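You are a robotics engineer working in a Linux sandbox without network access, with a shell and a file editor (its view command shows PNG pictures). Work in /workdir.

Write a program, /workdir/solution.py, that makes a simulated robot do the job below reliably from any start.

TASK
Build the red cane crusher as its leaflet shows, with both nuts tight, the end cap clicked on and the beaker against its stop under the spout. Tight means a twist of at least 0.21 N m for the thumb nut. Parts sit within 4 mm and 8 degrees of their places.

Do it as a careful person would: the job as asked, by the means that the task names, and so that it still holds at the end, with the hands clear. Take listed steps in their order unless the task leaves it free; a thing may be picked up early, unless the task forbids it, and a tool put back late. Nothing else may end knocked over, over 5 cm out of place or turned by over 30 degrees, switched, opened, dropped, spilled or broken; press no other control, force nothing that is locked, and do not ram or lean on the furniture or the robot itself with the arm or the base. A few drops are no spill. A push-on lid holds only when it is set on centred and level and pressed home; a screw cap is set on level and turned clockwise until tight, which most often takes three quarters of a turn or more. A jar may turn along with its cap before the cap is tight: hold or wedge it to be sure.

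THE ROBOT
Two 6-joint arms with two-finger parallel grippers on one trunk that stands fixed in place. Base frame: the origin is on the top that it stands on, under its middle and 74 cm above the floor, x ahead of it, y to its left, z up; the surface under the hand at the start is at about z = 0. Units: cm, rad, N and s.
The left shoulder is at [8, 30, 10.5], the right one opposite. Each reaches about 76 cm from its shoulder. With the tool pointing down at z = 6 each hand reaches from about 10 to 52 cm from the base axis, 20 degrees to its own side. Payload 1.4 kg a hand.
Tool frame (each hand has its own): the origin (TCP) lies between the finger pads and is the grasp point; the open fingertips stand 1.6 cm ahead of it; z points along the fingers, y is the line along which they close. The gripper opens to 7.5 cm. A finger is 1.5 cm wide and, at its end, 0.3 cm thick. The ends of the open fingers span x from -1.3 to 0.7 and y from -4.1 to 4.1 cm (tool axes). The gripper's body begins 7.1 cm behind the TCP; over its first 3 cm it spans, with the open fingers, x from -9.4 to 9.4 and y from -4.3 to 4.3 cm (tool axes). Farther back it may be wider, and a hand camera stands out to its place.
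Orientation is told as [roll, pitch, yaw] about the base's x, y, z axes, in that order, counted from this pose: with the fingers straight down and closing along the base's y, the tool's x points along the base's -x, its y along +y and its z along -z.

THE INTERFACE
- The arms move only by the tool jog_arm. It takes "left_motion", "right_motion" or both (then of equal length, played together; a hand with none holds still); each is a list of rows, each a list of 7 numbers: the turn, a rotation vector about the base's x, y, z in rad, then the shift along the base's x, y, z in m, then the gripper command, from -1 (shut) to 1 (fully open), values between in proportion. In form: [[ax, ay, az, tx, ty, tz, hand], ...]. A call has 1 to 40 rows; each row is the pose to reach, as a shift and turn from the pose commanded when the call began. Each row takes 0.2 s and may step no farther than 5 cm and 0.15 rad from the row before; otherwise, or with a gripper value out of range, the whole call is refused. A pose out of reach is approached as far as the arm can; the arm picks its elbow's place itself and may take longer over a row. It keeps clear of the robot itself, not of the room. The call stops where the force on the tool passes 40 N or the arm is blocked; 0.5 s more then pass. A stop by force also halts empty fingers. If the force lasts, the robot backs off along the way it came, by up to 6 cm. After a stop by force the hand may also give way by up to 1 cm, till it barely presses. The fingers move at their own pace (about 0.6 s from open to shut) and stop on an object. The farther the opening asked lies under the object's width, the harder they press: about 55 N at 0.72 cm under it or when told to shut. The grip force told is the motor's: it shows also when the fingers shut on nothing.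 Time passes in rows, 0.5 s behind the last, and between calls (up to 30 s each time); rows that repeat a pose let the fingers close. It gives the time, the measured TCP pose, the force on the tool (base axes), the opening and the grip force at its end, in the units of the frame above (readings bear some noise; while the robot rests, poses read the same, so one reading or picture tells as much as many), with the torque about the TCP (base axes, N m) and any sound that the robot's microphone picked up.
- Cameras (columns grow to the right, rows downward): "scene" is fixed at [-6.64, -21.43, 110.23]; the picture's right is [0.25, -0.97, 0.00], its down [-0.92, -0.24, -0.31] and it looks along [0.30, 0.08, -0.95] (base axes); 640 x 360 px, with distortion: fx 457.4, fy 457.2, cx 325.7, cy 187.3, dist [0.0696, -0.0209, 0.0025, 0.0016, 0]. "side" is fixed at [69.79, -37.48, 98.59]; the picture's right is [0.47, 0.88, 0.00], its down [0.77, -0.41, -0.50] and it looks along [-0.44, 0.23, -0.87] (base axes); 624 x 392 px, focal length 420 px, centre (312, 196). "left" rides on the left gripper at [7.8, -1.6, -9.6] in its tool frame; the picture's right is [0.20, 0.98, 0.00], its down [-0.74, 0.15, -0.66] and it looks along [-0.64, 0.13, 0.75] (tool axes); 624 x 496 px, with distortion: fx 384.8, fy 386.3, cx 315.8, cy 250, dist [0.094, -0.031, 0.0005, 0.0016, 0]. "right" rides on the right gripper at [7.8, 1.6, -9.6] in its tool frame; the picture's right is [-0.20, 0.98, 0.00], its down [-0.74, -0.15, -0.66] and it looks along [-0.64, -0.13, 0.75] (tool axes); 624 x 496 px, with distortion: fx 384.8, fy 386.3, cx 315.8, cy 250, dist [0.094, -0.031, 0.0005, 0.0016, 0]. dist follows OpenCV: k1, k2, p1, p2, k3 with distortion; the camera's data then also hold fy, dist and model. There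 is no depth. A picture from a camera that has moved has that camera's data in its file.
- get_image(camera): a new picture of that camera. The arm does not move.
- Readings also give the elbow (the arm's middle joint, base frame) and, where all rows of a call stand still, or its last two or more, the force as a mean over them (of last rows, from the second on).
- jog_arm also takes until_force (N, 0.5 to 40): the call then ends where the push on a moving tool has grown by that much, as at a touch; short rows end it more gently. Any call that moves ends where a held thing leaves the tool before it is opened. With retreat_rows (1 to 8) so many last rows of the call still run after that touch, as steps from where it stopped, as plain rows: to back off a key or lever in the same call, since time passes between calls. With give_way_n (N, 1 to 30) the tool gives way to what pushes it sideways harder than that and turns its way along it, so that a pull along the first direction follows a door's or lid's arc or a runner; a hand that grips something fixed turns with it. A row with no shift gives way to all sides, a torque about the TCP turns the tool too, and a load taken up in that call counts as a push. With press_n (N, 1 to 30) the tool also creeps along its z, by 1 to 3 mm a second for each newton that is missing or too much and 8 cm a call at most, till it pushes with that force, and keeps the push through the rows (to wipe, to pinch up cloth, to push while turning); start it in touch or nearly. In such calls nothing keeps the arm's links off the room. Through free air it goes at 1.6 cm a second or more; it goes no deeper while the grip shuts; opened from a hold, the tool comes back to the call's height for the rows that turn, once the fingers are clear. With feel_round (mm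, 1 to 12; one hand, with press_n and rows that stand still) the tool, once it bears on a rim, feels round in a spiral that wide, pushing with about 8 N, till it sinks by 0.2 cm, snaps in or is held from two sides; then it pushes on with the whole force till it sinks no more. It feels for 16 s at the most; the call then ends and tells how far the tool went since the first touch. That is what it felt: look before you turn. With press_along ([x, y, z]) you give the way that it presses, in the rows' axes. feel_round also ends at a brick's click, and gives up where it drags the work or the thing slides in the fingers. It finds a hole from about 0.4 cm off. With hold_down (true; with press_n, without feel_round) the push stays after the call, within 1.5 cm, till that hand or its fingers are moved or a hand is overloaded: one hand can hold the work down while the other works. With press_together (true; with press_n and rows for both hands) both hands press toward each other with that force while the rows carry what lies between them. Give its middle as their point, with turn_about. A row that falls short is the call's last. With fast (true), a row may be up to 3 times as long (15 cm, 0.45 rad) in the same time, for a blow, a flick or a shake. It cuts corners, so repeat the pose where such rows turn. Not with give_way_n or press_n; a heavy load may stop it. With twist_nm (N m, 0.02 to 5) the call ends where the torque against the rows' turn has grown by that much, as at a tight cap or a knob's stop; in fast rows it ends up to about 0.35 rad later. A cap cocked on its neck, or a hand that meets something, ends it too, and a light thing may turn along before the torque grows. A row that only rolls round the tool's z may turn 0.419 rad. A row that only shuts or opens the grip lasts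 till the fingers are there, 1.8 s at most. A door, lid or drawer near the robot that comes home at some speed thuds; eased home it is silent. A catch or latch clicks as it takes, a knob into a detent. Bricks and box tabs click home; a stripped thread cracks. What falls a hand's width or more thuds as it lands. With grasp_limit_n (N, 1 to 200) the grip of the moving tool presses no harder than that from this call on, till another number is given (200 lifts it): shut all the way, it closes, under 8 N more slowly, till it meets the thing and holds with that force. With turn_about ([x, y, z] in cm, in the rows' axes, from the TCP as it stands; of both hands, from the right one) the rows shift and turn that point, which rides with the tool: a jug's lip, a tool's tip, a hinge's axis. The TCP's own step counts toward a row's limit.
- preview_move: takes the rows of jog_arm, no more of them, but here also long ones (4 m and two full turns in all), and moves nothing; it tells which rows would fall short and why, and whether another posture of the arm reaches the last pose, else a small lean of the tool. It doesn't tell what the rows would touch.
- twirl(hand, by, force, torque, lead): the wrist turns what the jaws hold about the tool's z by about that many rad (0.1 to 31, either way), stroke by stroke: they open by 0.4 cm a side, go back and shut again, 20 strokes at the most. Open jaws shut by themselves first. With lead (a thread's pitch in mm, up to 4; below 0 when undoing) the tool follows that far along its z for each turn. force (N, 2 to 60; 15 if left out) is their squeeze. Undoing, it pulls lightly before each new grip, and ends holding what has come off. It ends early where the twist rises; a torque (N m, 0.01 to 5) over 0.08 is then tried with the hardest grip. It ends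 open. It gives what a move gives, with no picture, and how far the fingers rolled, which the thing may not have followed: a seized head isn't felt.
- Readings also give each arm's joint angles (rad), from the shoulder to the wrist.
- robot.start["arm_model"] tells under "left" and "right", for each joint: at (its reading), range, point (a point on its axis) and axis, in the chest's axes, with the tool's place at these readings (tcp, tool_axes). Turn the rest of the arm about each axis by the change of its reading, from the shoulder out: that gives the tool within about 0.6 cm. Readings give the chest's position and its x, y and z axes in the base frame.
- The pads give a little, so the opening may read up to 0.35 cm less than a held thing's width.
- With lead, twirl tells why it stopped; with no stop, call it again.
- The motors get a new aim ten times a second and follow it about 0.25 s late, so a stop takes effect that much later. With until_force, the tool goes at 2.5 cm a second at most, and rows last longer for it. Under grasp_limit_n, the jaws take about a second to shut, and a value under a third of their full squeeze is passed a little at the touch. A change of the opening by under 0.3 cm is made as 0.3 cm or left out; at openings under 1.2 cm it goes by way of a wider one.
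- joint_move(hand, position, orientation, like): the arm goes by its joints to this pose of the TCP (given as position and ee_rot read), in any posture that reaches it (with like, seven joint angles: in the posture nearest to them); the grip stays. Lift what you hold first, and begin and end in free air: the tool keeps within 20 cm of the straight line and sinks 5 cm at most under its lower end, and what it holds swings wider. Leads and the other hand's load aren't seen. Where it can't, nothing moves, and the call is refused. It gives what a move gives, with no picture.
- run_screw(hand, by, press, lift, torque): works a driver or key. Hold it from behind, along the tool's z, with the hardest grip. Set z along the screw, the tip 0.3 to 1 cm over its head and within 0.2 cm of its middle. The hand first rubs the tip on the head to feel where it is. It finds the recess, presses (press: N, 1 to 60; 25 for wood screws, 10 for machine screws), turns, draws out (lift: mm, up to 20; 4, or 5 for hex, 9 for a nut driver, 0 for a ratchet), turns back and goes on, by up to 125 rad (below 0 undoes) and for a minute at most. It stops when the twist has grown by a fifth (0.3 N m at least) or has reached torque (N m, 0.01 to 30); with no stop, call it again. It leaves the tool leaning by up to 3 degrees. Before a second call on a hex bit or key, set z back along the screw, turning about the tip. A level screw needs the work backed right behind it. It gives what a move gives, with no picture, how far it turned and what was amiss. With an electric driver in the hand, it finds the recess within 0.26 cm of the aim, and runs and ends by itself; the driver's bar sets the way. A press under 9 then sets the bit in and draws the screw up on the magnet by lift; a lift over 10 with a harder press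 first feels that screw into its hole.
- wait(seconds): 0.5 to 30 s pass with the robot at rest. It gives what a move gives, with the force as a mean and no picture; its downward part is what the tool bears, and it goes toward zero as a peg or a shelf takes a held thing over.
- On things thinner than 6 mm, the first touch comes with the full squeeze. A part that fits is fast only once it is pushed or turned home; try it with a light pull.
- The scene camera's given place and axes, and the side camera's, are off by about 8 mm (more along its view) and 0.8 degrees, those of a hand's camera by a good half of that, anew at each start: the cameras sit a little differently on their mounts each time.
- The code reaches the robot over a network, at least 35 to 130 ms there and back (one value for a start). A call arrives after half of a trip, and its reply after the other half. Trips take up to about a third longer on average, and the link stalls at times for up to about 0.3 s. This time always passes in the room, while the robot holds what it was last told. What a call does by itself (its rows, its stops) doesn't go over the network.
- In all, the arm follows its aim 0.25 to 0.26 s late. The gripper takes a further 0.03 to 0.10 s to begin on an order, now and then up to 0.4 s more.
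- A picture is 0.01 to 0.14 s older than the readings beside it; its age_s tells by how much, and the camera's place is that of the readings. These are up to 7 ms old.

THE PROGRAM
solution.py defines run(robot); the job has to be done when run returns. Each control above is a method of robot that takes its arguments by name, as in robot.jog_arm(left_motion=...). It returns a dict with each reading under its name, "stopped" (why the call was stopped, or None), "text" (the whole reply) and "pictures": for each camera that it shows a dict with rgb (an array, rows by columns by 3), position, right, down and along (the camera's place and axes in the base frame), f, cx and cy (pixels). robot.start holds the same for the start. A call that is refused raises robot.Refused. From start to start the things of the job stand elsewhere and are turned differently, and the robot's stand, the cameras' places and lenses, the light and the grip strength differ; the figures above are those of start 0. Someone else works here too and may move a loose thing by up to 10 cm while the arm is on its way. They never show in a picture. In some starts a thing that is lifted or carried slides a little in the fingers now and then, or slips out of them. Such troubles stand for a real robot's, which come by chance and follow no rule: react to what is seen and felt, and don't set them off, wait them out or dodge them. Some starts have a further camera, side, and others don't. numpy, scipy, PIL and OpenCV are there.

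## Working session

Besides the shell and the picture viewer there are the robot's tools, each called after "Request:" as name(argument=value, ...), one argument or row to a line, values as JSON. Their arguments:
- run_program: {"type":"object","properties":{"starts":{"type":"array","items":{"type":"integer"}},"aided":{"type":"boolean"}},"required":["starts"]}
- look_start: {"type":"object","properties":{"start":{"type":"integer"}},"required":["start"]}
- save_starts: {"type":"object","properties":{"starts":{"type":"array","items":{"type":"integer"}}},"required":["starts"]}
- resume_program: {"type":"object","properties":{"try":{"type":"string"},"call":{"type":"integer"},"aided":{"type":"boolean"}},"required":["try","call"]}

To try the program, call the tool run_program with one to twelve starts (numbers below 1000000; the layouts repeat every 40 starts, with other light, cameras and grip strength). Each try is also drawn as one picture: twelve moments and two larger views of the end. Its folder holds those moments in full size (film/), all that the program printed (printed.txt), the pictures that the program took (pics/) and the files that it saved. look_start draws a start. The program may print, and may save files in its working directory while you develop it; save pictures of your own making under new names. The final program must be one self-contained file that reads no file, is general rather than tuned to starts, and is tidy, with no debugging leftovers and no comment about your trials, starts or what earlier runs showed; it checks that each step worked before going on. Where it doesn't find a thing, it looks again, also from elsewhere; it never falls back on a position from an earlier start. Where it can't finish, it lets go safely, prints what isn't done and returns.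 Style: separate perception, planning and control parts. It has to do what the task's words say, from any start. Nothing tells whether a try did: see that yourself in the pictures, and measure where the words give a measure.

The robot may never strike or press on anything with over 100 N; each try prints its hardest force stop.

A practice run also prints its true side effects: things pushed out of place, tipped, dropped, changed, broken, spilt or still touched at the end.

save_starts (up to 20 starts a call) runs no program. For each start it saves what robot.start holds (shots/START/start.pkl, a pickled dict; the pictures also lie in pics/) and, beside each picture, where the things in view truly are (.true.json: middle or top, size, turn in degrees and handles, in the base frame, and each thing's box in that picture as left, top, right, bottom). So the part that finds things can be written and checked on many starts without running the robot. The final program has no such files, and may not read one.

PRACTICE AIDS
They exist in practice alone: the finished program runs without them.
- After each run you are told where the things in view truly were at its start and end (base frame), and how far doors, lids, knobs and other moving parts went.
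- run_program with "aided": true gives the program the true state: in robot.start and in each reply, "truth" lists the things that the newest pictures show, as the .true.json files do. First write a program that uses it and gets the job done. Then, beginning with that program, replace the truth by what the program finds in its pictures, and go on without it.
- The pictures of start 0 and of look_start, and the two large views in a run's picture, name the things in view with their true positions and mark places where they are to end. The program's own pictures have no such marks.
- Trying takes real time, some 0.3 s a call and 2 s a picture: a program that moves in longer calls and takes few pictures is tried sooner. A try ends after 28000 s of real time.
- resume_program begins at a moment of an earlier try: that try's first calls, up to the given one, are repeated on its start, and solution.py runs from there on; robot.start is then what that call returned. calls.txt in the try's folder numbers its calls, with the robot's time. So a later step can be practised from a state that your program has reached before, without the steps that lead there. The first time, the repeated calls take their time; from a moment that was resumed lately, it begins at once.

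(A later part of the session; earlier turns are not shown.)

```bash
cd /workdir && sed -n 367,1130p runs/039_start67/log.txt | grep -v -E "^  v[0-9]|^miss|^side view|^to go|^real|^slide|^at grasp|^plan" | sed -e 's/  */ /g;s/\[ /[/g;s/ \]/]/g' | cut -c1-130 | head -230
```

```text
== checkpoint 463 s09 t=908 cpu=154
LEG 9 bush right [35.77 16.82 2.09] 37.5 (0, 0, 1.4) False None 3.65
sighted bush [-0.11 -0.08 -0.14] 0.75
sighted bush [0.3 -0.12 0.07] 0.72
closed bush -0.15 41.5
hold 0.74 [0.02 0.34 -0.02 0.01 -0.05 -0.08] 1
hold 0.72 [0.05 0.36 -0.04 0.01 -0.01 -0.01] 1
measure r 0.56/315 l 0.55/643 held r 0.66/91 held l 0.72/21 bias [0.24 -0.25 0.11 -0.05 -0.06 -0.11] [0.02 -0.05 -0.24 0.02 0.1 -0
off [0.29 -0.05 8.33] tilt [-0.72 -0.09] yaw 153.89
peck 6.7 6.12 [-0.01 -0.09 0.] [1.1, 1.3, 1.0] 2.35
peck 1.1 0.68 [0.1 0.03 -0.] [0.4, -0.7, 4.7] 2.35
measure l 0.55/648 r 0.47/435 bias [0.11 -0.18 -0.21 0.01 0.01 -0.09] [0.26 -0.01 0.07 -0. 0.05 -0.02]
VERIFY bush 0.6 114.35 [-0.04 -0.03 0.57] [-2.97 -0.94] 153.92
measure r 0.67/859 r 0.52/993 bias [0.41 -0.59 -0.07 -0.18 -0.17 -0.09] [0.05 -0.05 -0.19 -0.08 0.08 -0.02]
measure r 0.54/1018 r 0.57/624 r 0.48/692 bias [0.08 0.07 -0.16 -0.07 0.05 -0.05] [0.74 0.26 0.65 0.09 -0.15 0.04] [-0.03 0.26 0.0
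VERIFY bush 0.8 230.76 [-0.02 -0.01 0.65] [-2.43 -0.51] 153.84
TROUBLE the bush does not sit well
measure r 0.65/819 r 0.66/1204 bias [0.05 -0.43 0.25 -0.08 0.09 -0.13] [0.18 -0.05 -0.03 -0.04 0.03 -0.04]
LEG 9 bush right [27.93 -22.32 17.51] 52.5 (0, 0, 1.4) False None 10.18
sighted bush [-0.08 0.04 -0.01] 0.57
sighted bush [-0.55 0.13 0.04] 0.58
closed bush -0.99 0.1
TROUBLE the fingers did not get the bush
measure r 0.65/915 r 0.57/1179 bias [0.05 0.11 -0.2 0.11 0.13 0.08] [0.05 -0.36 0.08 -0.1 -0.05 0.05]
inspect [27.3 -22.16 2.81] 3 0 None -inf 0.0
inspect [28.47 -12.08 2.3] 12 3 bush -14.86 0.31
inspect [23.19 -13.07 2.3] 12 3 bush -18.16 0.32
inspect [17.58 -12.08 2.3] 12 3 bush -39.08 0.2
inspect [5.31 44.13 0.9] 39 3 bush -46.05 0.22
inspect [28.41 -12.63 2.3] 39 3 bush -10.62 0.31
inspect [23.13 -12.63 2.3] 39 4 bush -17.73 0.34
inspect [30.06 -27.81 0.9] 39 3 bush 2.87 0.42
inspect [44.91 42.15 0.9] 41 3 bush -17.56 0.32
LEG 9 bush right [16.67 17.91 2.09] 30.0 (0, 0, 1.4) False None 9.46
sighted bush [0.08 -0.07 -0.03] 0.8
sighted bush [-0.18 0.05 -0.02] 0.78
closed bush -0.18 41.7
hold 0.78 [-0.09 -0.13 0.05 -0.1 -0.02 -0.04] 1
hold 0.7 [-0.2 0.44 0.12 -0. -0. 0.01] 1
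measure r 0.73/319 l 0.74/754 held r 0.64/89 held l 0.65/40 bias [0.25 0.13 -0.01 -0.01 0.09 0.06] [0.02 0.29 -0.03 0.04 -0.03 0.0
off [0.21 -0.09 8.45] tilt [-0.75 0.66] yaw 59.86
peck 6.7 6.01 [0.02 0.01 -0.] [-1.1, -1.8, -3.5] 2.32
peck 1.1 1.32 [0.45 -0.02 -0.] [-5.9, -1.3, 20.1] 2.2
hold 0.59 [-0.12 21.13 0.1 0.37 -0.01 0.18] 1
measure r 0.65/373 l 0.71/713 held r 0.53/62 held l 0.03/38 bias [0.3 0.03 -0.01 0.09 0.08 0.07] [-0.06 -0.13 0.03 -0.09 -0. -0.21
hold 0.41 [-0.05 0.04 0.06 0.07 0.03 -0.12] 2
measure r 0.64/378 l 0.71/716 held r 0.51/68 held l 0.16/34 bias [0.07 0.03 -0.09 0.03 0.01 0.01] [-0.03 -0.13 0.02 -0.04 -0.01 -0
off [-0.02 0.02 1.58] tilt [-18.38 2.93] yaw 60.79
peck 1.1 1.27 [0.54 0.1 -0.] [-2.2, 0.6, 6.9] 2.2
hold 0.56 [0.18 -2.1 -0.2 -0.19 -0.01 -0.17] 1
measure r 0.66/294 l 0.77/704 held r 0.54/71 held l 0.59/28 bias [0.36 -0.28 0.41 0.03 0.01 -0.08] [0.63 0.24 -0.18 0.06 -0.09 0.2
off [-0.22 -0.03 1.86] tilt [3.94 0.3] yaw 59.5
peck 1.1 1.44 [0.46 0.14 -0.] [-6.4, -1.4, 12.4] 2.2
hold 0.66 [0.06 -0.64 -0.07 -0.03 0. -0.] 1
measure r 0.64/289 l 0.79/709 held r 0.57/70 held l 0.55/26 bias [0.35 -0.25 0.17 0.06 0.04 -0.08] [0.64 0.14 -0.12 -0.05 -0.08 0.
off [-0.3 -0.03 1.85] tilt [1.35 0.53] yaw 58.71
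peck 1.1 1.43 [0.43 -0.03 -0.] [-11.5, -2.6, 17.6] 2.2
hold 0.61 [0.06 8.25 -0.09 0.29 0.01 -0.18] 1
measure r 0.67/276 l 0.78/709 held r 0.55/83 held l 0.49/30 bias [0.25 -0.19 0.18 0.05 0.07 -0.03] [0.33 0.07 -0.03 -0.07 -0.06 0.
hold 0.6 [-0.08 -0.92 0.13 -0.02 0. 0.01] 2
measure r 0.68/282 l 0.78/712 held r 0.54/82 held l 0.54/30 bias [0.08 0.02 -0.17 0. 0.05 -0.01] [0.26 0.02 -0.06 0.02 -0.03 0.08]
off [-0.19 -0.04 1.77] tilt [-3.77 1.69] yaw 58.18
peck 1.1 1.38 [0.35 0.07 -0.] [-4.8, -0.9, 9.4] 2.2
hold 0.6 [0.07 1.02 -0.12 -0.12 0.01 -0.07] 1
measure r 0.70/234 l 0.76/724 held r 0.55/82 held l 0.56/24 bias [0.41 -0.4 0.04 0. 0.09 0.04] [0.55 0.13 -0.05 -0.03 -0.07 0.15]
off [-0.24 0. 2.01] tilt [2.09 1.43] yaw 57.38
peck 1.1 1.56 [0.42 -0.02 -0.] [-8.8, -2.0, 13.1] 2.2
hold 0.69 [0.04 -1.7 -0.06 -0.05 -0.01 0.01] 1
measure r 0.56/227 l 0.77/725 held r 0.62/67 held l 0.46/20 bias [0.09 -0.59 0.2 -0.09 0.1 0.03] [0.39 0.03 -0.14 0.01 -0.04 0.06]
off [-0.36 0.12 1.99] tilt [5.35 0.25] yaw 56.87
peck 1.1 1.63 [0.36 0.05 -0.] [-14.3, -1.3, 18.2] 2.2
 in fitting: the bush does not go in
TROUBLE the bush does not go in
measure l 0.73/1009 l 0.68/1086 bias [-0.17 -0.21 -0.25 0.08 -0.02 -0.14] [-0.03 -0.43 -0.1 -0.07 0.01 0.14]
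hold 0.63 [-0.01 -0.12 0.01 0.01 -0. -0.01] 1
hold 0.73 [0.08 -0.44 -0.12 -0.01 -0.02 0.01] 1
measure r 0.75/242 l 0.74/789 held r 0.69/76 held l 0.50/29 bias [0.16 0.31 0.04 0.09 0.13 0.09] [-0.11 0.18 -0.13 0.03 -0. 0.01]
off [-0.16 -0.1 7.45] tilt [0.33 0.28] yaw 93.25
peck 6.7 6.68 [0.49 0.08 -0.] [-0.2, -1.7, 5.1] 2.2
hold 0.73 [0.12 -0.08 -0.18 -0. -0. 0.02] 1
measure r 0.76/239 l 0.76/788 held r 0.70/77 held l 0.42/28 bias [0.04 0.28 0.01 0.07 0.11 0.08] [0.27 0.12 -0.28 0.03 -0.05 0.07]
off [-0.7 0.12 7.23] tilt [3.04 -0.67] yaw 93.45
peck 6.7 5.98 [0.06 -0.02 0.] [1.7, 0.1, 1.1] 2.2
hold 0.7 [0.08 -0.12 -0.12 -0.01 0. 0.02] 1
measure r 0.72/286 l 0.77/774 held r 0.68/72 held l 0.42/30 bias [-0.04 0.2 0.1 0.03 0.1 0.06] [0.39 0.07 -0.28 0. -0.06 0.06]
off [-0.09 0.01 5.96] tilt [-0.01 -0.5] yaw 93.43
peck 1.1 1.54 [0.52 0.25 -0.] [-6.1, -4.0, 12.0] 2.2
hold 0.74 [0.02 -0.41 -0.04 -0. -0. 0.] 1
measure r 0.61/424 l 0.77/757 held r 0.61/55 held l 0.42/27 bias [0.24 -0.53 0.39 0.04 0.1 -0.04] [0.46 0.12 -0.14 -0.04 -0.1 0.14
off [-0.38 -0.1 1.89] tilt [3.83 0.56] yaw 94.56
peck 1.1 1.54 [0.31 0.19 -0.] [-12.1, -5.8, 18.4] 2.2
hold 0.67 [-0. 0.34 0.01 -0.07 -0.01 -0.1] 1
measure r 0.66/436 l 0.75/768 held r 0.63/71 held l 0.24/34 bias [0.16 -0.54 0.46 0.01 0.09 0.04] [0.53 0.19 -0.14 -0.02 -0.11 0.1
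hold 0.57 [-0.02 0.03 0.02 0. -0. -0.01] 2
measure r 0.68/436 l 0.76/769 held r 0.64/74 held l 0.25/33 bias [0.08 0.03 0.03 0.01 -0. -0.01] [0.11 0.07 0.01 0.01 -0.02 0.06]
off [-0.29 -0.03 1.95] tilt [2.57 0.27] yaw 95.47
peck 1.1 1.73 [0.23 0.18 -0.] [-9.3, -6.0, 15.7] 2.2
hold 0.67 [-0.01 -0.52 0.02 -0.04 0. -0.02] 1
measure r 0.66/447 l 0.74/769 held r 0.59/74 held l 0.31/27 bias [0.28 -0.25 0.24 0.01 0.05 -0.03] [0.47 0.23 -0.18 -0. -0.05 0.18
hold 0.58 [0.03 0.1 -0.04 -0. -0. -0.] 2
measure r 0.66/453 l 0.75/769 held r 0.58/73 held l 0.39/27 bias [0.11 0.02 -0.01 0. 0.01 -0.01] [0.16 0.06 -0.03 0.02 -0.02 0.07]
off [-0.27 -0.06 1.93] tilt [1.31 -0.5] yaw 96.32
peck 1.1 1.62 [0.37 0.08 -0.] [-9.0, -6.4, 15.4] 2.2
hold 0.71 [-0.01 -0.56 0.01 -0.02 -0.01 -0.02] 1
measure r 0.69/457 l 0.74/773 held r 0.57/74 held l 0.34/38 bias [0.2 -0.34 0.33 -0.01 0.12 0.01] [0.5 0.2 -0.2 -0. -0.06 0.18]
hold 0.56 [-0.02 1.39 0.05 0.03 0. -0.02] 2
measure r 0.69/454 l 0.74/776 held r 0.56/74 held l 0.43/35 bias [0.09 0.02 -0.09 -0.01 0.01 -0.] [0.09 0.05 0.01 0.01 -0.02 0.04]
off [-0.32 0.02 2.01] tilt [-0.22 -2.16] yaw 97.35
peck 1.1 1.6 [0.28 0.25 -0.] [-5.1, -4.1, 11.1] 2.2
hold 0.74 [-0.08 -3.79 0.11 -0.05 0.01 -0.03] 1
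measure r 0.66/542 l 0.74/778 held r 0.62/73 held l 0.31/34 bias [0.35 -0.49 0.27 0.03 0.13 0.02] [0.63 0.29 -0.17 -0. -0.1 0.26]
hold 0.6 [-0.02 0.53 0.03 0. 0. 0.] 2
measure r 0.66/527 l 0.74/786 held r 0.62/73 held l 0.33/33 bias [0.02 -0.02 -0.02 0. 0.01 0.] [0.14 0.04 -0. 0.01 -0.04 0.06]
off [-0.35 -0.07 1.99] tilt [5.55 1.53] yaw 98.46
peck 1.1 1.69 [0.27 0.08 -0.] [-9.4, -7.0, 14.7] 2.2
hold 0.61 [0.02 -2.05 -0.04 -0.06 -0.01 -0.04] 1
measure r 0.67/401 l 0.74/781 held r 0.56/77 held l 0.33/29 bias [0.21 -0.13 0.07 0.04 0.17 0.01] [0.51 0.28 -0.23 0.03 -0.08 0.22
hold 0.55 [0.03 0.68 -0.05 0.02 0. -0.02] 2
measure r 0.67/400 l 0.74/783 held r 0.53/79 held l 0.38/29 bias [0.07 0. -0.03 -0. 0.01 -0.01] [0.2 0.09 -0.01 0.02 -0.03 0.09]
off [-0.31 0.12 2.02] tilt [2.03 -0.59] yaw 99.54
peck 1.1 1.61 [0.37 0.34 -0.] [-10.3, -8.7, 15.8] 2.2
 in fitting: the bush does not go in
TROUBLE the bush does not go in
measure l 0.60/1052 l 0.72/1012 bias [0.01 0.31 0.1 0.09 -0. 0.03] [-0.1 0.11 -0.03 0.07 -0.03 -0.09]
hold 0.61 [-0.07 1.37 0.16 0.07 -0. -0.06] 1
put [-0.06 0.01 0.11]
LEG 9 bush right [20. 10.24 2.39] 45.0 (0, 0, 1.4) False None 6.21
sighted bush [0.06 0.02 -0.07] 0.57
sighted bush [-0.18 0.07 -0.11] 0.6
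closed bush -0.15 42.7
hold 0.61 [-0.07 1.01 0.08 0.08 -0.02 0.01] 1
hold 0.66 [0.01 -0.93 -0.01 0.03 -0.01 -0.02] 1
measure r 0.77/280 l 0.71/834 held r 0.60/86 held l 0.54/29 bias [0.05 0.15 0.08 -0. 0.08 0.1] [0.02 0.21 -0.38 0.1 -0. 0.05]
off [0.01 -0.06 8.46] tilt [1.15 1.2] yaw -153.9
peck 6.7 5.95 [-0.02 -0.06 0.] [1.1, 0.1, 0.9] 2.35
peck 1.1 1.5 [0.59 0.45 -0.] [-6.1, -4.3, 17.9] 2.32
hold 0.54 [-0.12 2.76 0.12 0.03 0. 0.] 1
measure r 0.73/559 l 0.72/792 held r 0.44/56 held l 0.41/28 bias [0.19 0.28 -0.16 -0.05 0.07 0.03] [0.05 0.14 -0.21 0.05 -0.08 0.0
hold 0.5 [-0.14 -0.56 0.14 -0.01 0.01 -0.] 2
measure r 0.74/551 l 0.71/800 held r 0.46/58 held l 0.42/28 bias [0.01 0.01 0.01 0. -0. -0.] [0.06 0.04 -0.03 0.02 -0.01 0.03]
off [-0.29 -0.12 1.91] tilt [0.72 0.59] yaw -154.38
peck 1.1 1.49 [0.38 0.36 -0.] [-5.8, -5.9, 17.2] 2.23
hold 0.58 [-0.06 4.41 0.06 0.04 0.01 0.03] 1
measure r 0.75/559 l 0.72/800 held r 0.53/58 held l 0.41/26 bias [0.15 0.1 0.05 -0.08 0.01 0.03] [0.11 0.12 -0.15 0.02 -0.1 0.06]
hold 0.51 [0.01 0.55 -0.02 -0.01 -0. -0.03] 2
measure r 0.76/555 l 0.71/803 held r 0.48/64 held l 0.36/30 bias [-0.01 -0.01 0.02 -0.02 -0.02 0.02] [0.09 0.03 -0.01 0.01 -0.02 0
off [-0.25 -0.12 1.84] tilt [0.68 -1.84] yaw -153.83
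peck 1.1 1.49 [0.3 0.28 -0.] [-6.6, -5.3, 16.9] 2.23
hold 0.66 [-0.05 0.64 0.06 -0.02 -0. -0.08] 1
measure r 0.79/550 l 0.72/804 held r 0.56/72 held l 0.46/26 bias [-0.04 0.19 -0.13 -0.03 0.02 0.07] [0.16 0.15 -0.09 0.01 -0.1 0.1
hold 0.55 [-0.05 0.01 0.06 -0. 0.01 -0.] 2
measure r 0.79/553 l 0.72/807 held r 0.54/73 held l 0.48/25 bias [-0.09 0.13 -0.02 0.02 0.02 0.06] [0.05 0.11 0.01 0.02 -0.01 0.06
off [-0.3 -0.12 1.92] tilt [1.73 0.35] yaw -153.42
peck 1.1 1.53 [0.36 0.21 -0.] [-7.6, -7.5, 18.2] 2.23
hold 0.66 [0.03 -0.97 -0.03 -0.02 0.01 -0.11] 1
measure r 0.78/567 l 0.72/808 held r 0.51/75 held l 0.50/24 bias [-0.13 0.28 -0.12 0.01 0.07 0.13] [0.07 0.19 -0.05 0.01 -0.07 0.0
hold 0.53 [-0.02 0.77 0.02 0.02 0. -0.] 2
measure r 0.78/558 l 0.73/806 held r 0.50/76 held l 0.51/24 bias [-0.05 0.01 -0.01 -0. 0.01 0.01] [0.03 0.04 -0. 0.01 -0.01 0.02]
off [-0.34 -0.15 1.93] tilt [2.53 0.73] yaw -153.05
peck 1.1 1.59 [0.39 0.27 -0.] [-8.5, -11.0, 20.8] 2.23
hold 0.54 [-0.01 -0.3 0.01 0.01 0.01 -0.1] 1
measure r 0.78/560 l 0.72/804 held r 0.46/63 held l 0.49/24 bias [-0.26 0.07 -0.03 -0.01 0.02 0.15] [0.18 0.23 -0.01 0.01 -0.07 0.
hold 0.49 [-0.11 0.44 0.14 0.01 0.01 0.] 2
measure r 0.79/555 l 0.72/808 held r 0.46/65 held l 0.49/23 bias [-0.08 0.12 0.02 -0. -0. 0.07] [0.09 0.09 -0. 0.02 -0.01 0.08]
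off [-0.37 -0.16 1.87] tilt [1.95 -0.15] yaw -153.24
peck 1.1 1.56 [0.28 0.05 -0.] [-7.0, -6.3, 16.9] 2.23
hold 0.53 [-0.07 0.55 0.09 0.01 -0.01 -0.04] 1
measure r 0.78/597 l 0.73/806 held r 0.49/69 held l 0.48/25 bias [-0.16 0.19 0.24 -0. 0.08 0.09] [0.05 0.21 -0.08 0.03 -0.02 0.04]
hold 0.54 [-0.04 0.02 0.06 -0. -0. 0.] 2
measure r 0.79/575 l 0.73/810 held r 0.49/65 held l 0.49/26 bias [-0.08 0.12 0.05 0.02 -0. 0.06] [0.08 0.05 -0.01 0.02 -0.02 0.05]
off [-0.28 -0.08 1.83] tilt [2.09 0.51] yaw -152.24
peck 1.1 1.46 [0.32 0.3 -0.] [-9.4, -10.0, 20.9] 2.23
 in fitting: the bush does not go in
TROUBLE the bush does not go in
measure l 0.62/1147 l 0.74/903 bias [-0.14 0.33 0.09 -0.05 0.04 0.01] [-0.02 0.21 -0.03 -0.08 -0.12 -0.09]
hold 0.53 [-0.01 0.07 0.02 -0.06 -0.01 -0.06] 1
hold 0.54 [0.01 -0.24 -0.01 0.01 -0.01 -0.01] 1
measure r 0.74/162 l 0.73/492 held r 0.49/66 held l 0.60/14 bias [0.05 0.44 0.02 0.1 0.01 0.07] [0.36 0.1 0.14 -0.11 -0.06 0.19]
hold 0.56 [0.04 0.05 -0.06 0.01 0.01 -0.02] 2
measure r 0.75/165 l 0.73/495 held r 0.48/67 held l 0.60/14 bias [0.15 0.18 -0.06 0.04 -0.01 0.04] [0.18 -0.01 0.06 -0.05 -0.02 0.
off [0.02 -0.02 8.38] tilt [-0.64 0.03] yaw 135.16
peck 6.7 6.01 [-0.07 -0.05 0.] [0.8, 1.0, 1.6] 2.2
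peck 1.1 1.43 [0.47 -0.2 0.] [-10.5, 1.2, 17.0] 2.2
hold 0.18 [-0.04 0.24 0.05 -0.02 -0.01 -0.03] 1
measure r 0.40/445 l 0.61/459 held r 0.46/29 held l 0.24/4 bias [-0.1 0.45 0.03 0.01 0.1 -0.02] [0.31 -0.23 -0.18 -0.08 -0.05 -0.0
hold 0.53 [-0.02 0.01 0.03 0. -0. -0.] 2
measure r 0.43/454 l 0.61/462 held r 0.46/31 held l 0.33/4 bias [-0.01 0.02 -0.07 -0.01 0.02 -0.01] [-0. -0.04 0.06 -0.04 -0. -0.]
off [-0.27 0.31 1.69] tilt [2.79 -0.43] yaw 134.29
peck 1.1 1.37 [0.29 -0.19 0.] [-9.5, 1.4, 16.5] 2.2
hold 0.2 [0.01 0.22 -0.02 -0.01 0. -0.03] 1
measure r 0.71/463 l 0.72/454 held r 0.46/28 held l 0.25/4 bias [-0.18 0.1 0.01 0.03 0.11 -0.1] [0.22 0.01 -0.03 -0.09 0.01 -0.02]
hold 0.51 [-0.02 -0.23 0.03 -0.01 -0. 0.01] 2
measure r 0.72/462 l 0.73/456 held r 0.48/28 held l 0.31/4 bias [-0.03 0.07 -0.1 0.01 0.02 -0.] [-0.02 -0.05 0.07 -0.05 -0.01 -0.0
off [-0.32 0.28 1.81] tilt [3.24 -1.01] yaw 133.61
peck 1.1 1.41 [0.34 -0.17 0.] [-8.9, 3.2, 16.1] 2.2
hold 0.16 [-0.01 -0.26 0.01 -0. 0. -0.02] 1
measure r 0.35/454 l 0.61/467 held r 0.44/29 held l -0.03/3 bias [0.01 0.23 -0.12 0.05 0.1 0.06] [0. -0.28 -0.14 -0.07 0. -0.32]
hold 0.46 [-0. -0.07 0.01 -0. -0. 0.] 2
measure r 0.35/457 l 0.62/461 held r 0.44/28 held l -0.04/1 bias [-0.05 0.1 -0.04 -0.01 0.01 0.06] [-0.12 0.07 0.12 -0.04 0.02 0.]
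off [-0.25 0.34 1.93] tilt [3.78 0.07] yaw 132.28
peck 1.1 1.51 [0.34 -0.23 0.] [-13.4, 2.1, 22.1] 2.2
hold 0.17 [0.01 0.06 -0.01 -0.04 -0. -0.01] 1
measure r 0.39/463 l 0.60/465 held r 0.44/28 held l -0.12/1 bias [-0.21 -0.03 -0.02 0.03 0.07 0.02] [0.11 -0.33 -0.12 -0.04 -0.05 
hold 0.42 [-0.02 -0.09 0.03 -0. -0.01 0.] 2
measure r 0.39/469 l 0.60/464 held r 0.41/27 held l -0.12/1 bias [-0. 0.03 -0.04 0.01 0.01 -0.] [-0.06 -0.04 0.05 -0.03 -0.02 -0.0
off [-0.3 0.41 1.95] tilt [3.48 -1.12] yaw 132.16
peck 1.1 1.6 [0.32 -0.16 0.] [-7.5, 1.1, 16.4] 2.2
hold 0.07 [0.02 -0.06 -0.03 -0.01 0. 0.02] 1
 in fitting: the bush has shifted in the fingers
TROUBLE the bush has shifted in the fingers
measure l 0.70/1072 l 0.59/1037 bias [0.01 0.01 0.15 -0.01 -0.12 -0.01] [0.14 0.28 -0.05 0.05 0.09 0.21]
hold 0.62 [0.15 -2.79 -0.18 -0. 0.01 -0.01] 1
put [-0.08 0.21 0.17]
LEG 9 bush right [20. 10.25 2.14] 45.0 (0, 0, 1.4) False None 6.74
sighted bush [-0.08 0.48 -0.02] 0.73
sighted bush [-0.19 0.04 0.02] 0.7
closed bush -0.18 40.9
hold 0.66 [0.01 -0.23 -0.01 -0.15 -0. -0.11] 1
hold 0.65 [-0.08 -0.09 0.08 0.04 -0.01 -0.04] 1
measure r 0.68/261 l 0.75/602 held r 0.59/86 held l 0.56/23 bias [-0.23 -0.09 -0.04 0.04 0.05 0.01] [-0.14 -0.23 -0.01 -0.09 -0.06
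off [0.16 0.06 8.32] tilt [0.06 -0.29] yaw 78.73
peck 6.7 6.03 [0.02 -0.15 0.] [-0.8, 1.4, 1.4] 2.32
peck 1.1 1.49 [0.63 0.11 -0.] [-6.1, -1.1, 14.9] 2.23
hold 0.53 [-0.03 2.88 0.03 0.05 0.01 0.04] 1
measure r 0.65/385 l 0.77/553 held r 0.51/55 held l 0.30/20 bias [-0.28 -0.45 0.24 0.02 0.07 -0.06] [-0.33 -0.33 -0.2 -0.13 -0.06 
hold 0.49 [-0.05 0.52 0.06 0.03 -0.01 -0.03] 2
measure r 0.66/382 l 0.77/554 held r 0.52/61 held l 0.35/29 bias [0.06 -0.09 0.05 0.02 -0.01 -0.02] [0.04 -0.04 0.01 -0.02 -0.02 0
off [-0.35 -0.03 1.81] tilt [-0.42 1.14] yaw 78.37
peck 1.1 1.41 [0.48 0.08 0.] [-7.1, -1.5, 14.8] 2.23
hold 0.6 [0.12 -0.42 -0.13 -0.05 -0. -0.06] 1
```

```bash
cd /workdir && sed -n 367,425p runs/039_start67/log.txt | sed -e 's/  */ /g;s/\[ /[/g;s/ \]/]/g' | cut -c1-130 | grep -v "^measure\|^hold" ; cat dev/vv.py; cat src/g_track.py
```

```text
== checkpoint 463 s09 t=908 cpu=154
real 1297
plan bush 1.6 2.1
LEG 9 bush right [35.77 16.82 2.09] 37.5 (0, 0, 1.4) False None 3.65
sighted bush [-0.11 -0.08 -0.14] 0.75
sighted bush [0.3 -0.12 0.07] 0.72
at grasp [-0.05 -0.06 -0.11]
closed bush -0.15 41.5
side view 0.73 54
 v040
off [0.29 -0.05 8.33] tilt [-0.72 -0.09] yaw 153.89
to go [8.32 8.32 8.33 8.33]
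peck 6.7 6.12 [-0.01 -0.09 0.] [1.1, 1.3, 1.0] 2.35
slide 4.32 4.37 [0.02 -0.01 0.] [1.7, 0.6, 2.3]
slide 2.57 2.68 [0.01 -0.05 0.] [1.4, 1.1, 1.8]
slide 1.6 1.69 [0. 0.04 -0.] [1.3, -0.6, 0.6]
peck 1.1 0.68 [0.1 0.03 -0.] [0.4, -0.7, 4.7] 2.35
slide 0.2 0.64 [0.15 0.02 -0.] [-1.6, -0.3, 8.3]
 v041
VERIFY bush 0.6 114.35 [-0.04 -0.03 0.57] [-2.97 -0.94] 153.92
 v042
 v043
VERIFY bush 0.8 230.76 [-0.02 -0.01 0.65] [-2.43 -0.51] 153.84
TROUBLE the bush does not sit well
 v044
plan bush 4.8 5.4
plan bush 3.4 7.6
plan bush 4.6 7.2
LEG 9 bush right [27.93 -22.32 17.51] 52.5 (0, 0, 1.4) False None 10.18
sighted bush [-0.08 0.04 -0.01] 0.57
sighted bush [-0.55 0.13 0.04] 0.58
at grasp [0.1 0.02 -0.14]
closed bush -0.99 0.1
TROUBLE the fingers did not get the bush
 v045
inspect [27.3 -22.16 2.81] 3 0 None -inf 0.0
inspect [28.47 -12.08 2.3] 12 3 bush -14.86 0.31
inspect [23.19 -13.07 2.3] 12 3 bush -18.16 0.32
inspect [17.58 -12.08 2.3] 12 3 bush -39.08 0.2
inspect [5.31 44.13 0.9] 39 3 bush -46.05 0.22
inspect [28.41 -12.63 2.3] 39 3 bush -10.62 0.31
inspect [23.13 -12.63 2.3] 39 4 bush -17.73 0.34
inspect [30.06 -27.81 0.9] 39 3 bush 2.87 0.42
inspect [44.91 42.15 0.9] 41 3 bush -17.56 0.32
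plan bush 3.4 6.0
plan bush 4.6 5.9
LEG 9 bush right [16.67 17.91 2.09] 30.0 (0, 0, 1.4) False None 9.46
sighted bush [0.08 -0.07 -0.03] 0.8
sighted bush [-0.18 0.05 -0.02] 0.78
at grasp [0.14 0.16 0.16]
closed bush -0.18 41.7
import sys,glob
from PIL import Image
run=sys.argv[1];fs=[glob.glob(f'/workdir/runs/{run}/v{int(n):03d}*')[0] for n in sys.argv[2:]]
ims=[Image.open(f) for f in fs]
W=max(i.width for i in ims);H=sum(i.height for i in ims)
o=Image.new('RGB',(W,H));y=0
for i in ims:o.paste(i,(0,y));y+=i.height
o.save('/workdir/tmp/a.png')
# ======================================================================================================================
# Perception: following the work
# ======================================================================================================================

def find_nearby(part, picture, screens, span, lying):
    """How well a picture shows a part, lying or in the air, within a span of its place, and its frame there."""
    shape, at, picture.frame.cov = part.kind.shape, part.frame.world(), None
    flat = lying and abs(at[2, 2]) > 0.997
    cov = doubt(np.array([1, 1, 5] if flat else [4, 4, 5]) * DEG, (0.4, 0.4, 0.15 if lying else 0.4))
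    plane = np.eye(3) if lying else picture.frame.at[:3, :3]

    def settled(start, within):
        steps = np.arange(-within, within + 0.01, 0.06)
        start = seek(shape, start, [picture], lattice(steps, steps, [0]) @ plane.T, screens)[1]
        return refine(shape, start, [picture], screens, cov, (3, 3, 3, 2.5, 2, 1.6))[1:]

    best = settled(at, span)
    if best[0] < 0.6 and part.kind is GEAR:
        best = max([best] + [settled(at @ spin(turn * DEG), span) for turn in (-10, 10)], key=lambda found: found[0])
    if best[0] < (0.45 if lying else 0.7) and shape.size > 4:
        for shift in lattice(*[(-0.55, 0, 0.55)] * 3) * span * [1, 1, 0.4 if lying else 1]:
            fit, frame = settled(shifted(at, shift), 0.18)
            best = (fit, frame) if fit > best[0] + 0.05 else best
    return best


def call_roll(scene, picture):
    """Notes for each big loose part in plain view whether a picture shows it in its place."""
    shifts = lattice(*[np.arange(-0.6, 0.61, 0.1)] * 2, [0])
    for part in scene.parts:
        shape, screens = part.kind.shape, scene.screens([part])
        near = norm(picture.eye() - part.middle()) < 45 and picture.faces(part.middle())
        if near and not part.seat and shape.size > 3 and Outline(picture, shape, part.frame, screens).share > 0.6:
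            at = seek(shape, part.frame.world(), [picture], shifts, screens)[1]
            fit, weight = agreement([Outline(picture, shape, Frame(at, None), screens)])
            part.absences = 0 if fit > 0.35 else part.absences + (fit < 0.2 and weight > 15)


def find_in_hand(part, pictures, mount, screens=()):
    """Fits a held part's pose to pictures, the first of which is its own hand's; it may have slid and swung between the
    pads. Tells how well it then agrees with them."""
    shape, before, pads = part.kind.shape, part.frame.at, inverse(mount)
    part.frame.parent, camera = pictures[0].frame, pictures[0].frame.at
    kept = [picture.frame.cov for picture in pictures]
    for picture in pictures:
        picture.frame.cov = None

    def settled(start, reaches):
        part.frame.at = start
        for some in (reaches, (2.5, 2, 1.6)):
            outlines = [Outline(picture, shape, part.frame, screens) for picture in pictures]
            settle(outlines, {part.frame: start}, some, keep=False)
        return agreement(outlines)[0], part.frame.at

    fit, at = settled(before, (2.5,))
    if fit < 0.75:
        fit, at = max((fit + 0.05, at), settled(before, (6, 3, 3)), key=lambda found: found[0])
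    if fit < 0.6:
        steps = np.arange(-1.0, 1.01, 0.1)
        shifts = lattice(steps, [0], steps) @ (camera @ pads)[:3, :3].T
        swings = turn_about(carry(pads, 0.7 * Z), rot_about(pads[:3, 1], np.arange(-45, 46, 3) * DEG))
        found = [seek(shape, camera @ swing @ before, pictures, shifts, screens) for swing in swings]
        for _, start in sorted(found, key=lambda each: -each[0])[:4]:
            other_fit, other = settled(inverse(camera) @ start, (3, 3))
            if other_fit > max(fit + 0.1, 0.5):
                fit, at = other_fit, other
    part.frame.at = at
    for picture, cov in zip(pictures, kept):
        picture.frame.cov = cov
    log("hold", round(fit, 2), step_between(mount @ before, mount @ at) * [57, 57, 57, 1, 1, 1], len(pictures))
    return fit


def find_crusher(scene, pictures, held=None):
    """Settles the cameras, the crusher with its parts and a held part on pictures. Tells for each part how well it
    agrees with them, and how much of its edges they show; for the base, it tells that of the whole crusher."""
    scene.base.frame.cov = doubt(np.array([0.02, 0.02, 0.3]) * DEG, (0.1, 0.1, 0.01))
    crusher, loose = [scene.base] + [part for part in scene.parts if part.seat], [held] if held else []
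    priors = {each.frame: each.frame.at for each in pictures + crusher + loose}
    for picture in pictures:
        picture.frame.cov = doubt(0.5 * DEG, 0.2)

    def outlines_of(thing):
        screens = scene.screens([thing]) + [s for part in loose if part is not thing for s in part.screens()]
        return [Outline(picture, thing.kind.shape, thing.frame, screens) for picture in pictures]

    whole = [base.take_in(parts) for base, *parts in zip(*map(outlines_of, crusher))]
    settle(whole + sum(map(outlines_of, loose), []), priors, (14, 5), keep=False)
    outlines = {thing: outlines_of(thing) for thing in crusher + loose}
    settle(sum(outlines.values(), []), priors, (5, 3, 3, 2.5, 2, 1.6), keep=False)
    found = {thing: agreement(each) for thing, each in outlines.items()}
    found[scene.base] = agreement(sum((outlines[thing] for thing in crusher), []))
    log("measure", *[f"{p.hand[0]} %.2f/%d" % agreement([outlines[t][k] for t in crusher]) for k, p in enumerate(pictures)], *[f"held {o.picture.hand[0]} %.2f/%d" % agreement([o]) for t in loose for o in outlines[t]], "bias", *[step_between(priors[p.frame], p.frame.at) * [57, 57, 57, 1, 1, 1] for p in pictures])
    snap(sum(outlines.values(), []), (crusher + loose)[-1])
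    return found


def find_turn(scene, part, pictures):
    """Finds how far a seated part is turned about its axis."""
    screens = scene.screens([part])

    def evidence(turn):
        frame = Frame(part.seat.at(turn), None, scene.base.frame)
        found = [Outline(picture, part.kind.shape, frame, screens).scores(3) for picture in pictures]
        return sum(scores.max() - 0.25 * weight for scores, weight in found)

    turns = yaw_of(part.frame.at) + np.arange(0, 360 / part.kind.fold, 1.5) * DEG
    part.frame.at = part.seat.at(max(turns, key=evidence))


def find_in_seat(scene, part, pictures):
    """The pose, in the base's frame, in which pictures show a part in or before its seat; None if they do not."""
    shape, base, screens = part.kind.shape, scene.base.frame, scene.screens([part])
    turned = [other for other, (fit, weight) in find_crusher(scene, pictures).items()
              if fit < {CRANK: 0.7, GEAR: 0.6}.get(other.kind, -np.inf) and weight > 30]
    for other in turned:
        find_turn(scene, other, pictures)
    if turned:
        find_crusher(scene, pictures)
    for picture in pictures:
        picture.frame.cov = doubt(0.05 * DEG, 0.02)
    shifts = np.outer(np.arange(-0.3, 1.8, 0.05), base.at[:3, :3] @ part.seat.out)

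    def settled(start):
        start = seek(shape, start, pictures, shifts, screens)[1]
        return refine(shape, start, pictures, screens, doubt(3 * DEG, 0.2), (3, 3, 2.5, 2))

    found = [settled(part.frame.world())]
    if found[0][1] < 0.6 and part.kind is PLATE:
        found += [settled(base.at @ pose(part.seat.place, rot_about(Y, tilt * DEG))) for tilt in np.linspace(-9, 9, 13)]
    weight, fit, frame = max(found, key=lambda each: each[1])
    at = inverse(base.at) @ frame.at
    log("VERIFY", part.kind.name, fit, weight, at[:3, 3] - part.seat.place, at[:2, 2] / DEG, yaw_of(at) / DEG)
    return at if fit > 0.42 and weight > 20 else None


def sits_well(seat, at):
    """Whether a part in a pose, told in the base's frame, sits in a seat."""
    along, across = seat.offset(at)
    return along < 0.33 and across < 0.33 and at[2, 2] > np.cos(6.5 * DEG)


def find_base_again(scene, pictures):
    """Finds the base, if it was moved, in pictures from high up."""
    starts, level = [scene.base.frame.at], doubt([1e-4, 1e-4, 0.1], [2, 2, 0.01])
    with contextlib.suppress(Trouble):
        starts.append(find_base(pictures))
    found = [refine(BASE.shape, start, pictures, (), level, (20, 20, 10, 5, 3, 3, 3, 2.5, 2))
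             for start in starts]
    _, fit, frame = max(found, key=lambda each: each[1])
    log("BASE", [each[1] for each in found], step_between(scene.base.frame.at, frame.at) * [57, 57, 57, 1, 1, 1])
    if fit > 0.35:
        scene.base.frame.at = frame.at
```

```bash
cd /workdir && cat runs/03[3-9]_start*/log.txt | grep ^TROUBLE | sed -e 's/(.*//' | sort | uniq -c | sort -rn; ls -d runs/03[3-9]_start* | wc -l; grep -c "TROUBLE" runs/039_start91/log.txt; grep "TROUBLE\|^LEG\|checkpoint" runs/039_start91/log.txt | sed -e 's/  */ /g;s/\[ /[/g;s/ \]/]/g' | cut -c1-130 | tail -42
```

```text
     18 TROUBLE the right arm stopped on its way 
     10 TROUBLE the fingers did not get the bush
      9 TROUBLE the fingers did not get the crank
      8 TROUBLE the left arm stopped on its way 
      7 TROUBLE the bush does not go in
      6 TROUBLE the bush is not where it was
      5 TROUBLE the right hand cannot bring the part there as it holds it
      5 TROUBLE the bush has shifted in the fingers
      5 TROUBLE no hand can take the bush up
      3 TROUBLE the top plate does not sit well
      3 TROUBLE the thumb nut is not where it was
      3 TROUBLE the gear is not where it was
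      2 TROUBLE the right arm cannot reach along its line
      2 TROUBLE the left hand cannot bring the part there as it holds it
      2 TROUBLE the left arm cannot reach along its line
      2 TROUBLE the end cap is not where it was
      2 TROUBLE the beaker does not go in
      2 TROUBLE no place to set the thumb nut down
      1 TROUBLE the thumb nut has shifted in the fingers
      1 TROUBLE the thumb nut does not go in
      1 TROUBLE the sleeve has slipped from the fingers
      1 TROUBLE the short roll is not where it was
      1 TROUBLE the short roll has shifted in the fingers
      1 TROUBLE the fingers did not get the thumb nut
      1 TROUBLE the crank is not where it was
      1 TROUBLE the crank has slipped from the fingers
      1 TROUBLE the crank does not sit well
      1 TROUBLE the bush does not sit well
      1 TROUBLE the beaker is not where it was
      1 TROUBLE the beaker has slipped from the fingers
28
15
LEG 12 thumb nut right [18.38 -39.82 1.94] 30.0 (0, 0, 1.0) False None 2.05
== checkpoint 625 s13 t=1280 cpu=158
LEG 13 thumb nut right [17.17 -25.85 1.94] -30.0 (0, 0, 1.0) False None 5.91
== checkpoint 797 s14 t=1631 cpu=166
LEG 14 gear right [24.06 -27.46 2.19] 37.5 (0, 0, 1.6) False None 2.84
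== checkpoint 820 s15 t=1670 cpu=169
LEG 15 gear right [24.78 -35.9 2.19] 30.0 (0, 0, 1.6) False None 1.92
== checkpoint 846 s16 t=1711 cpu=174
LEG 16 gear right [22.69 -52.32 1.82] 30.0 (0, 0, 1.6) False None 1.77
== checkpoint 873 s17 t=1764 cpu=179
LEG 17 crank right [31.09 -30.05 4.49] 30.0 (0, 0, 1.3) False None 3.62
TROUBLE the right hand cannot bring the part there as it holds it
TROUBLE the right hand cannot bring the part there as it holds it
TROUBLE the right arm stopped on its way (stopped in row 14 (right hand): the held thing left the tool; the commanded pose is now 
LEG 17 crank right [25.7 -45.94 2.49] -60.0 (8.8, 0, 4.2) False None 6.26
TROUBLE the fingers did not get the crank
LEG 17 crank right [25.65 -45.84 2.61] 60.0 (8.8, 0, 4.2) False None 6.97
TROUBLE the fingers did not get the crank
LEG 17 crank right [25.78 -45.84 2.51] 75.0 (8.8, 0, 4.2) False None 7.23
TROUBLE the fingers did not get the crank
LEG 17 crank right [25.7 -45.84 2.52] -67.5 (8.8, 0, 4.2) False None 7.4
TROUBLE the fingers did not get the crank
LEG 17 crank right [25.67 -45.72 2.45] 82.5 (8.8, 0, 4.2) False None 9.75
TROUBLE the fingers did not get the crank
LEG 17 crank right [26.17 -45.76 2.5] 75.0 (8.8, 0, 4.2) False None 9.81
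TROUBLE the fingers did not get the crank
LEG 17 crank right [26.2 -45.8 2.46] -52.5 (8.8, 0, 4.2) False None 10.32
TROUBLE the fingers did not get the crank
LEG 17 crank right [26.23 -45.81 2.48] -75.0 (8.8, 0, 4.2) False None 11.18
TROUBLE the fingers did not get the crank
LEG 17 crank right [26.26 -45.81 2.48] 67.5 (8.8, 0, 4.2) False None 11.56
TROUBLE the fingers did not get the crank
LEG 17 crank right [29.86 -42.64 2.51] 60.0 (8.8, 0, 4.2) True None 15.74
LEG 17 crank right [40. 3.26 3.35] 37.5 (0, 0, 1.3) False None 4.36
== checkpoint 1187 s18 t=2595 cpu=333
LEG 18 end cap right [16.44 -45.32 1.84] 37.5 (0, 0, 0.75) False None 3.35
== checkpoint 1217 s19 t=2657 cpu=339
LEG 19 beaker left [31.71 14.75 3.58] -15.0 (0, 0, 3.4) False None 6.0
TROUBLE the left arm cannot reach along its line
TROUBLE the left hand cannot bring the part there as it holds it
LEG 19 beaker left [26. 15.22 3.62] -15.0 (0, 0, 3.4) False None 9.69
== checkpoint 1271 end t=2783 cpu=350
```

```bash
cd /workdir && python3 dev/vv.py 039_start67 42 43 45 && python3 -c "
from PIL import Image
i=Image.open('/workdir/tmp/a.png');print(i.size);i.resize((i.width*2//3,i.height*2//3)).save('/workdir/tmp/a.png')"; awk '/LEG 17/{p=1} p' runs/039_start91/log.txt | grep -v -E "^  v[0-9]|^miss|^side view|^to go|^real|^slide|^plan|^measure" | sed -e 's/  */ /g;s/\[ /[/g;s/ \]/]/g' | cut -c1-150 | head -120
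```

```text
(1500, 1500)
LEG 17 crank right [31.09 -30.05 4.49] 30.0 (0, 0, 1.3) False None 3.62
sighted crank [0.03 0.05 -0.01] 0.73
sighted crank [-0.06 0.03 0.07] 0.62
at grasp [0.04 -0.09 -0.03]
closed crank -0.26 50.3
hold 0.52 [-0.37 -8.49 -0.84 -0.08 0.02 0.02] 1
TROUBLE the right hand cannot bring the part there as it holds it
hold 0.45 [0.25 0.08 0.2 0.01 -0. -0.02] 1
TROUBLE the right hand cannot bring the part there as it holds it
hold 0.46 [0.18 0.14 0.09 0.01 0. -0.01] 1
 ! 894 jog_arm [('stopped', 'stopped in row 14 (right hand): the held thing left the tool; the commanded pose is now the measured one')]
TROUBLE the right arm stopped on its way (stopped in row 14 (right hand): the held thing left the tool; the commanded pose is now the measured one)
inspect [25.36 -47.16 2.39] 3 3 crank 103.35 0.56
inspect [25.49 -45.9 2.87] 5 5 crank 206.04 0.58
ok crank [25.7 -45.94 2.49] 206 0.58 93
LEG 17 crank right [25.7 -45.94 2.49] -60.0 (8.8, 0, 4.2) False None 6.26
sighted crank [-0.13 0.13 -0.07] 0.58
sighted crank [0.15 0.12 -0.03] 0.55
at grasp [0.03 -0.06 -0.01]
closed crank -1.03 0.2
TROUBLE the fingers did not get the crank
inspect [25.72 -45.69 2.39] 3 3 crank 144.33 0.61
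inspect [25.69 -45.88 2.36] 5 5 crank 242.59 0.61
ok crank [25.65 -45.84 2.61] 243 0.61 87
LEG 17 crank right [25.65 -45.84 2.61] 60.0 (8.8, 0, 4.2) False None 6.97
sighted crank [0.01 0.09 -0.37] 0.47
sighted crank [-0.01 -0.05 -0.09] 0.41
at grasp [-0.35 -0.34 -0.62]
closed crank -0.99 0.9
TROUBLE the fingers did not get the crank
inspect [25.65 -45.8 2.39] 3 3 crank 170.38 0.65
inspect [25.77 -45.85 2.42] 5 5 crank 239.96 0.61
ok crank [25.78 -45.84 2.51] 240 0.61 92
LEG 17 crank right [25.78 -45.84 2.51] 75.0 (8.8, 0, 4.2) False None 7.23
sighted crank [-0.1 -0.04 -0.05] 0.49
sighted crank [0.01 0.11 0.17] 0.49
at grasp [0.02 -0.14 0.08]
closed crank -1.03 0.2
TROUBLE the fingers did not get the crank
inspect [25.68 -45.77 2.39] 3 3 crank 114.3 0.56
inspect [25.71 -45.8 2.23] 5 5 crank 244.74 0.62
ok crank [25.7 -45.84 2.52] 245 0.62 88
LEG 17 crank right [25.7 -45.84 2.52] -67.5 (8.8, 0, 4.2) False None 7.4
sighted crank [0.14 0.21 -0.17] 0.57
sighted crank [-0. 0.03 0.03] 0.55
at grasp [0.1 -0.04 0.09]
closed crank -0.99 0.1
TROUBLE the fingers did not get the crank
inspect [25.84 -45.6 2.39] 3 3 crank 173.08 0.64
inspect [25.71 -45.72 2.51] 5 5 crank 237.91 0.61
ok crank [25.67 -45.72 2.45] 238 0.61 92
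LEG 17 crank right [25.67 -45.72 2.45] 82.5 (8.8, 0, 4.2) False None 9.75
sighted crank [0.08 -0.14 -0.2] 0.39
sighted crank [0.05 0.07 -0.2] 0.35
at grasp [-0.53 -0.09 -0.64]
closed crank -0.99 0.0
TROUBLE the fingers did not get the crank
inspect [25.8 -45.79 2.39] 3 3 crank 211.09 0.72
ok crank [26.17 -45.76 2.5] 211 0.72 91
LEG 17 crank right [26.17 -45.76 2.5] 75.0 (8.8, 0, 4.2) False None 9.81
sighted crank [-0. -0.1 -0.19] 0.54
sighted crank [0.07 0.08 0.23] 0.51
at grasp [-0.02 -0.05 0.04]
closed crank -0.99 0.1
TROUBLE the fingers did not get the crank
inspect [26.24 -45.78 2.39] 3 3 crank 191.38 0.68
inspect [26.17 -45.74 2.31] 5 5 crank 290.31 0.65
ok crank [26.2 -45.8 2.46] 290 0.65 91
LEG 17 crank right [26.2 -45.8 2.46] -52.5 (8.8, 0, 4.2) False None 10.32
sighted crank [0.03 0.19 -0.08] 0.61
sighted crank [0.1 0.09 -0.] 0.55
at grasp [0.03 0.08 -0.08]
closed crank -0.99 0.0
TROUBLE the fingers did not get the crank
inspect [26.33 -45.52 2.39] 3 3 crank 158.14 0.62
inspect [26.22 -45.86 2.64] 5 5 crank 247.94 0.61
ok crank [26.23 -45.81 2.48] 248 0.61 91
LEG 17 crank right [26.23 -45.81 2.48] -75.0 (8.8, 0, 4.2) False None 11.18
sighted crank [0.1 0.22 -0.18] 0.54
sighted crank [0.07 0.04 -0.01] 0.49
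at grasp [0.08 -0.1 -0.06]
closed crank -0.99 0.5
TROUBLE the fingers did not get the crank
inspect [26.4 -45.55 2.39] 3 3 crank 144.4 0.6
inspect [26.25 -45.79 2.42] 5 5 crank 209.33 0.59
ok crank [26.26 -45.81 2.48] 209 0.59 92
LEG 17 crank right [26.26 -45.81 2.48] 67.5 (8.8, 0, 4.2) False None 11.56
sighted crank [-0.16 0.1 0.] 0.39
sighted crank [0.09 0.09 0.04] 0.45
at grasp [0.01 -0.01 -0.22]
closed crank -0.95 0.1
TROUBLE the fingers did not get the crank
inspect [26.18 -45.62 2.39] 3 3 crank 118.0 0.57
inspect [26.09 -45.72 2.3] 5 5 crank 193.21 0.57
inspect [30.65 -47.09 3.3] 11 5 crank 515.69 0.86
ok crank [29.86 -42.64 2.51] 516 0.86 88
LEG 17 crank right [29.86 -42.64 2.51] 60.0 (8.8, 0, 4.2) True None 15.74
sighted crank [-0.09 0.01 0.03] 0.66
sighted crank [-0. -0.08 -0.03] 0.61
at grasp [0.06 -0.02 0.03]
closed crank 0.06 50.7
hold 0.73 [0.74 -0.51 0.39 -0.03 -0.01 -0.04] 1
put [0.13 0.2 0.03]
LEG 17 crank right [40. 3.26 3.35] 37.5 (0, 0, 1.3) False None 4.36
sighted crank [0.18 0.27 -0.] 0.73
sighted crank [0.09 -0.18 -0.04] 0.6
at grasp [-0.06 -0.04 -0.07]
closed crank -0.22 42.1
hold 0.26 [-0.15 -0.36 -0.04 -0.09 0.03 -0.01] 1
hold 0.31 [-0.19 0.02 0.1 -0.01 0.02 0.01] 1
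hold 0.33 [0.1 -0.05 -0.09 -0.01 -0. 0.01] 2
off [-0.11 -0.03 4.64] tilt [0.27 0.25] yaw -0.0
peck 2.8 2.2 [0.03 0.06 0.] [2.2, 1.4, 1.6] 2.38
VERIFY crank 0.69 367.76 [-0.03 0. 0.05] [3.43 -0.05] 4.95
VERIFY crank 0.79 413.45 [-0. -0.03 0.05] [3.06 1.12] 4.39
TURN -4.39 right (8.8, 0, 4.2)
sighted crank [0.11 -0.13 0.14] 0.91
sighted crank [-0.05 -0.05 0.06] 0.9
at grasp [0.03 0.03 -0.15]
closed crank 0.02 50.6
```

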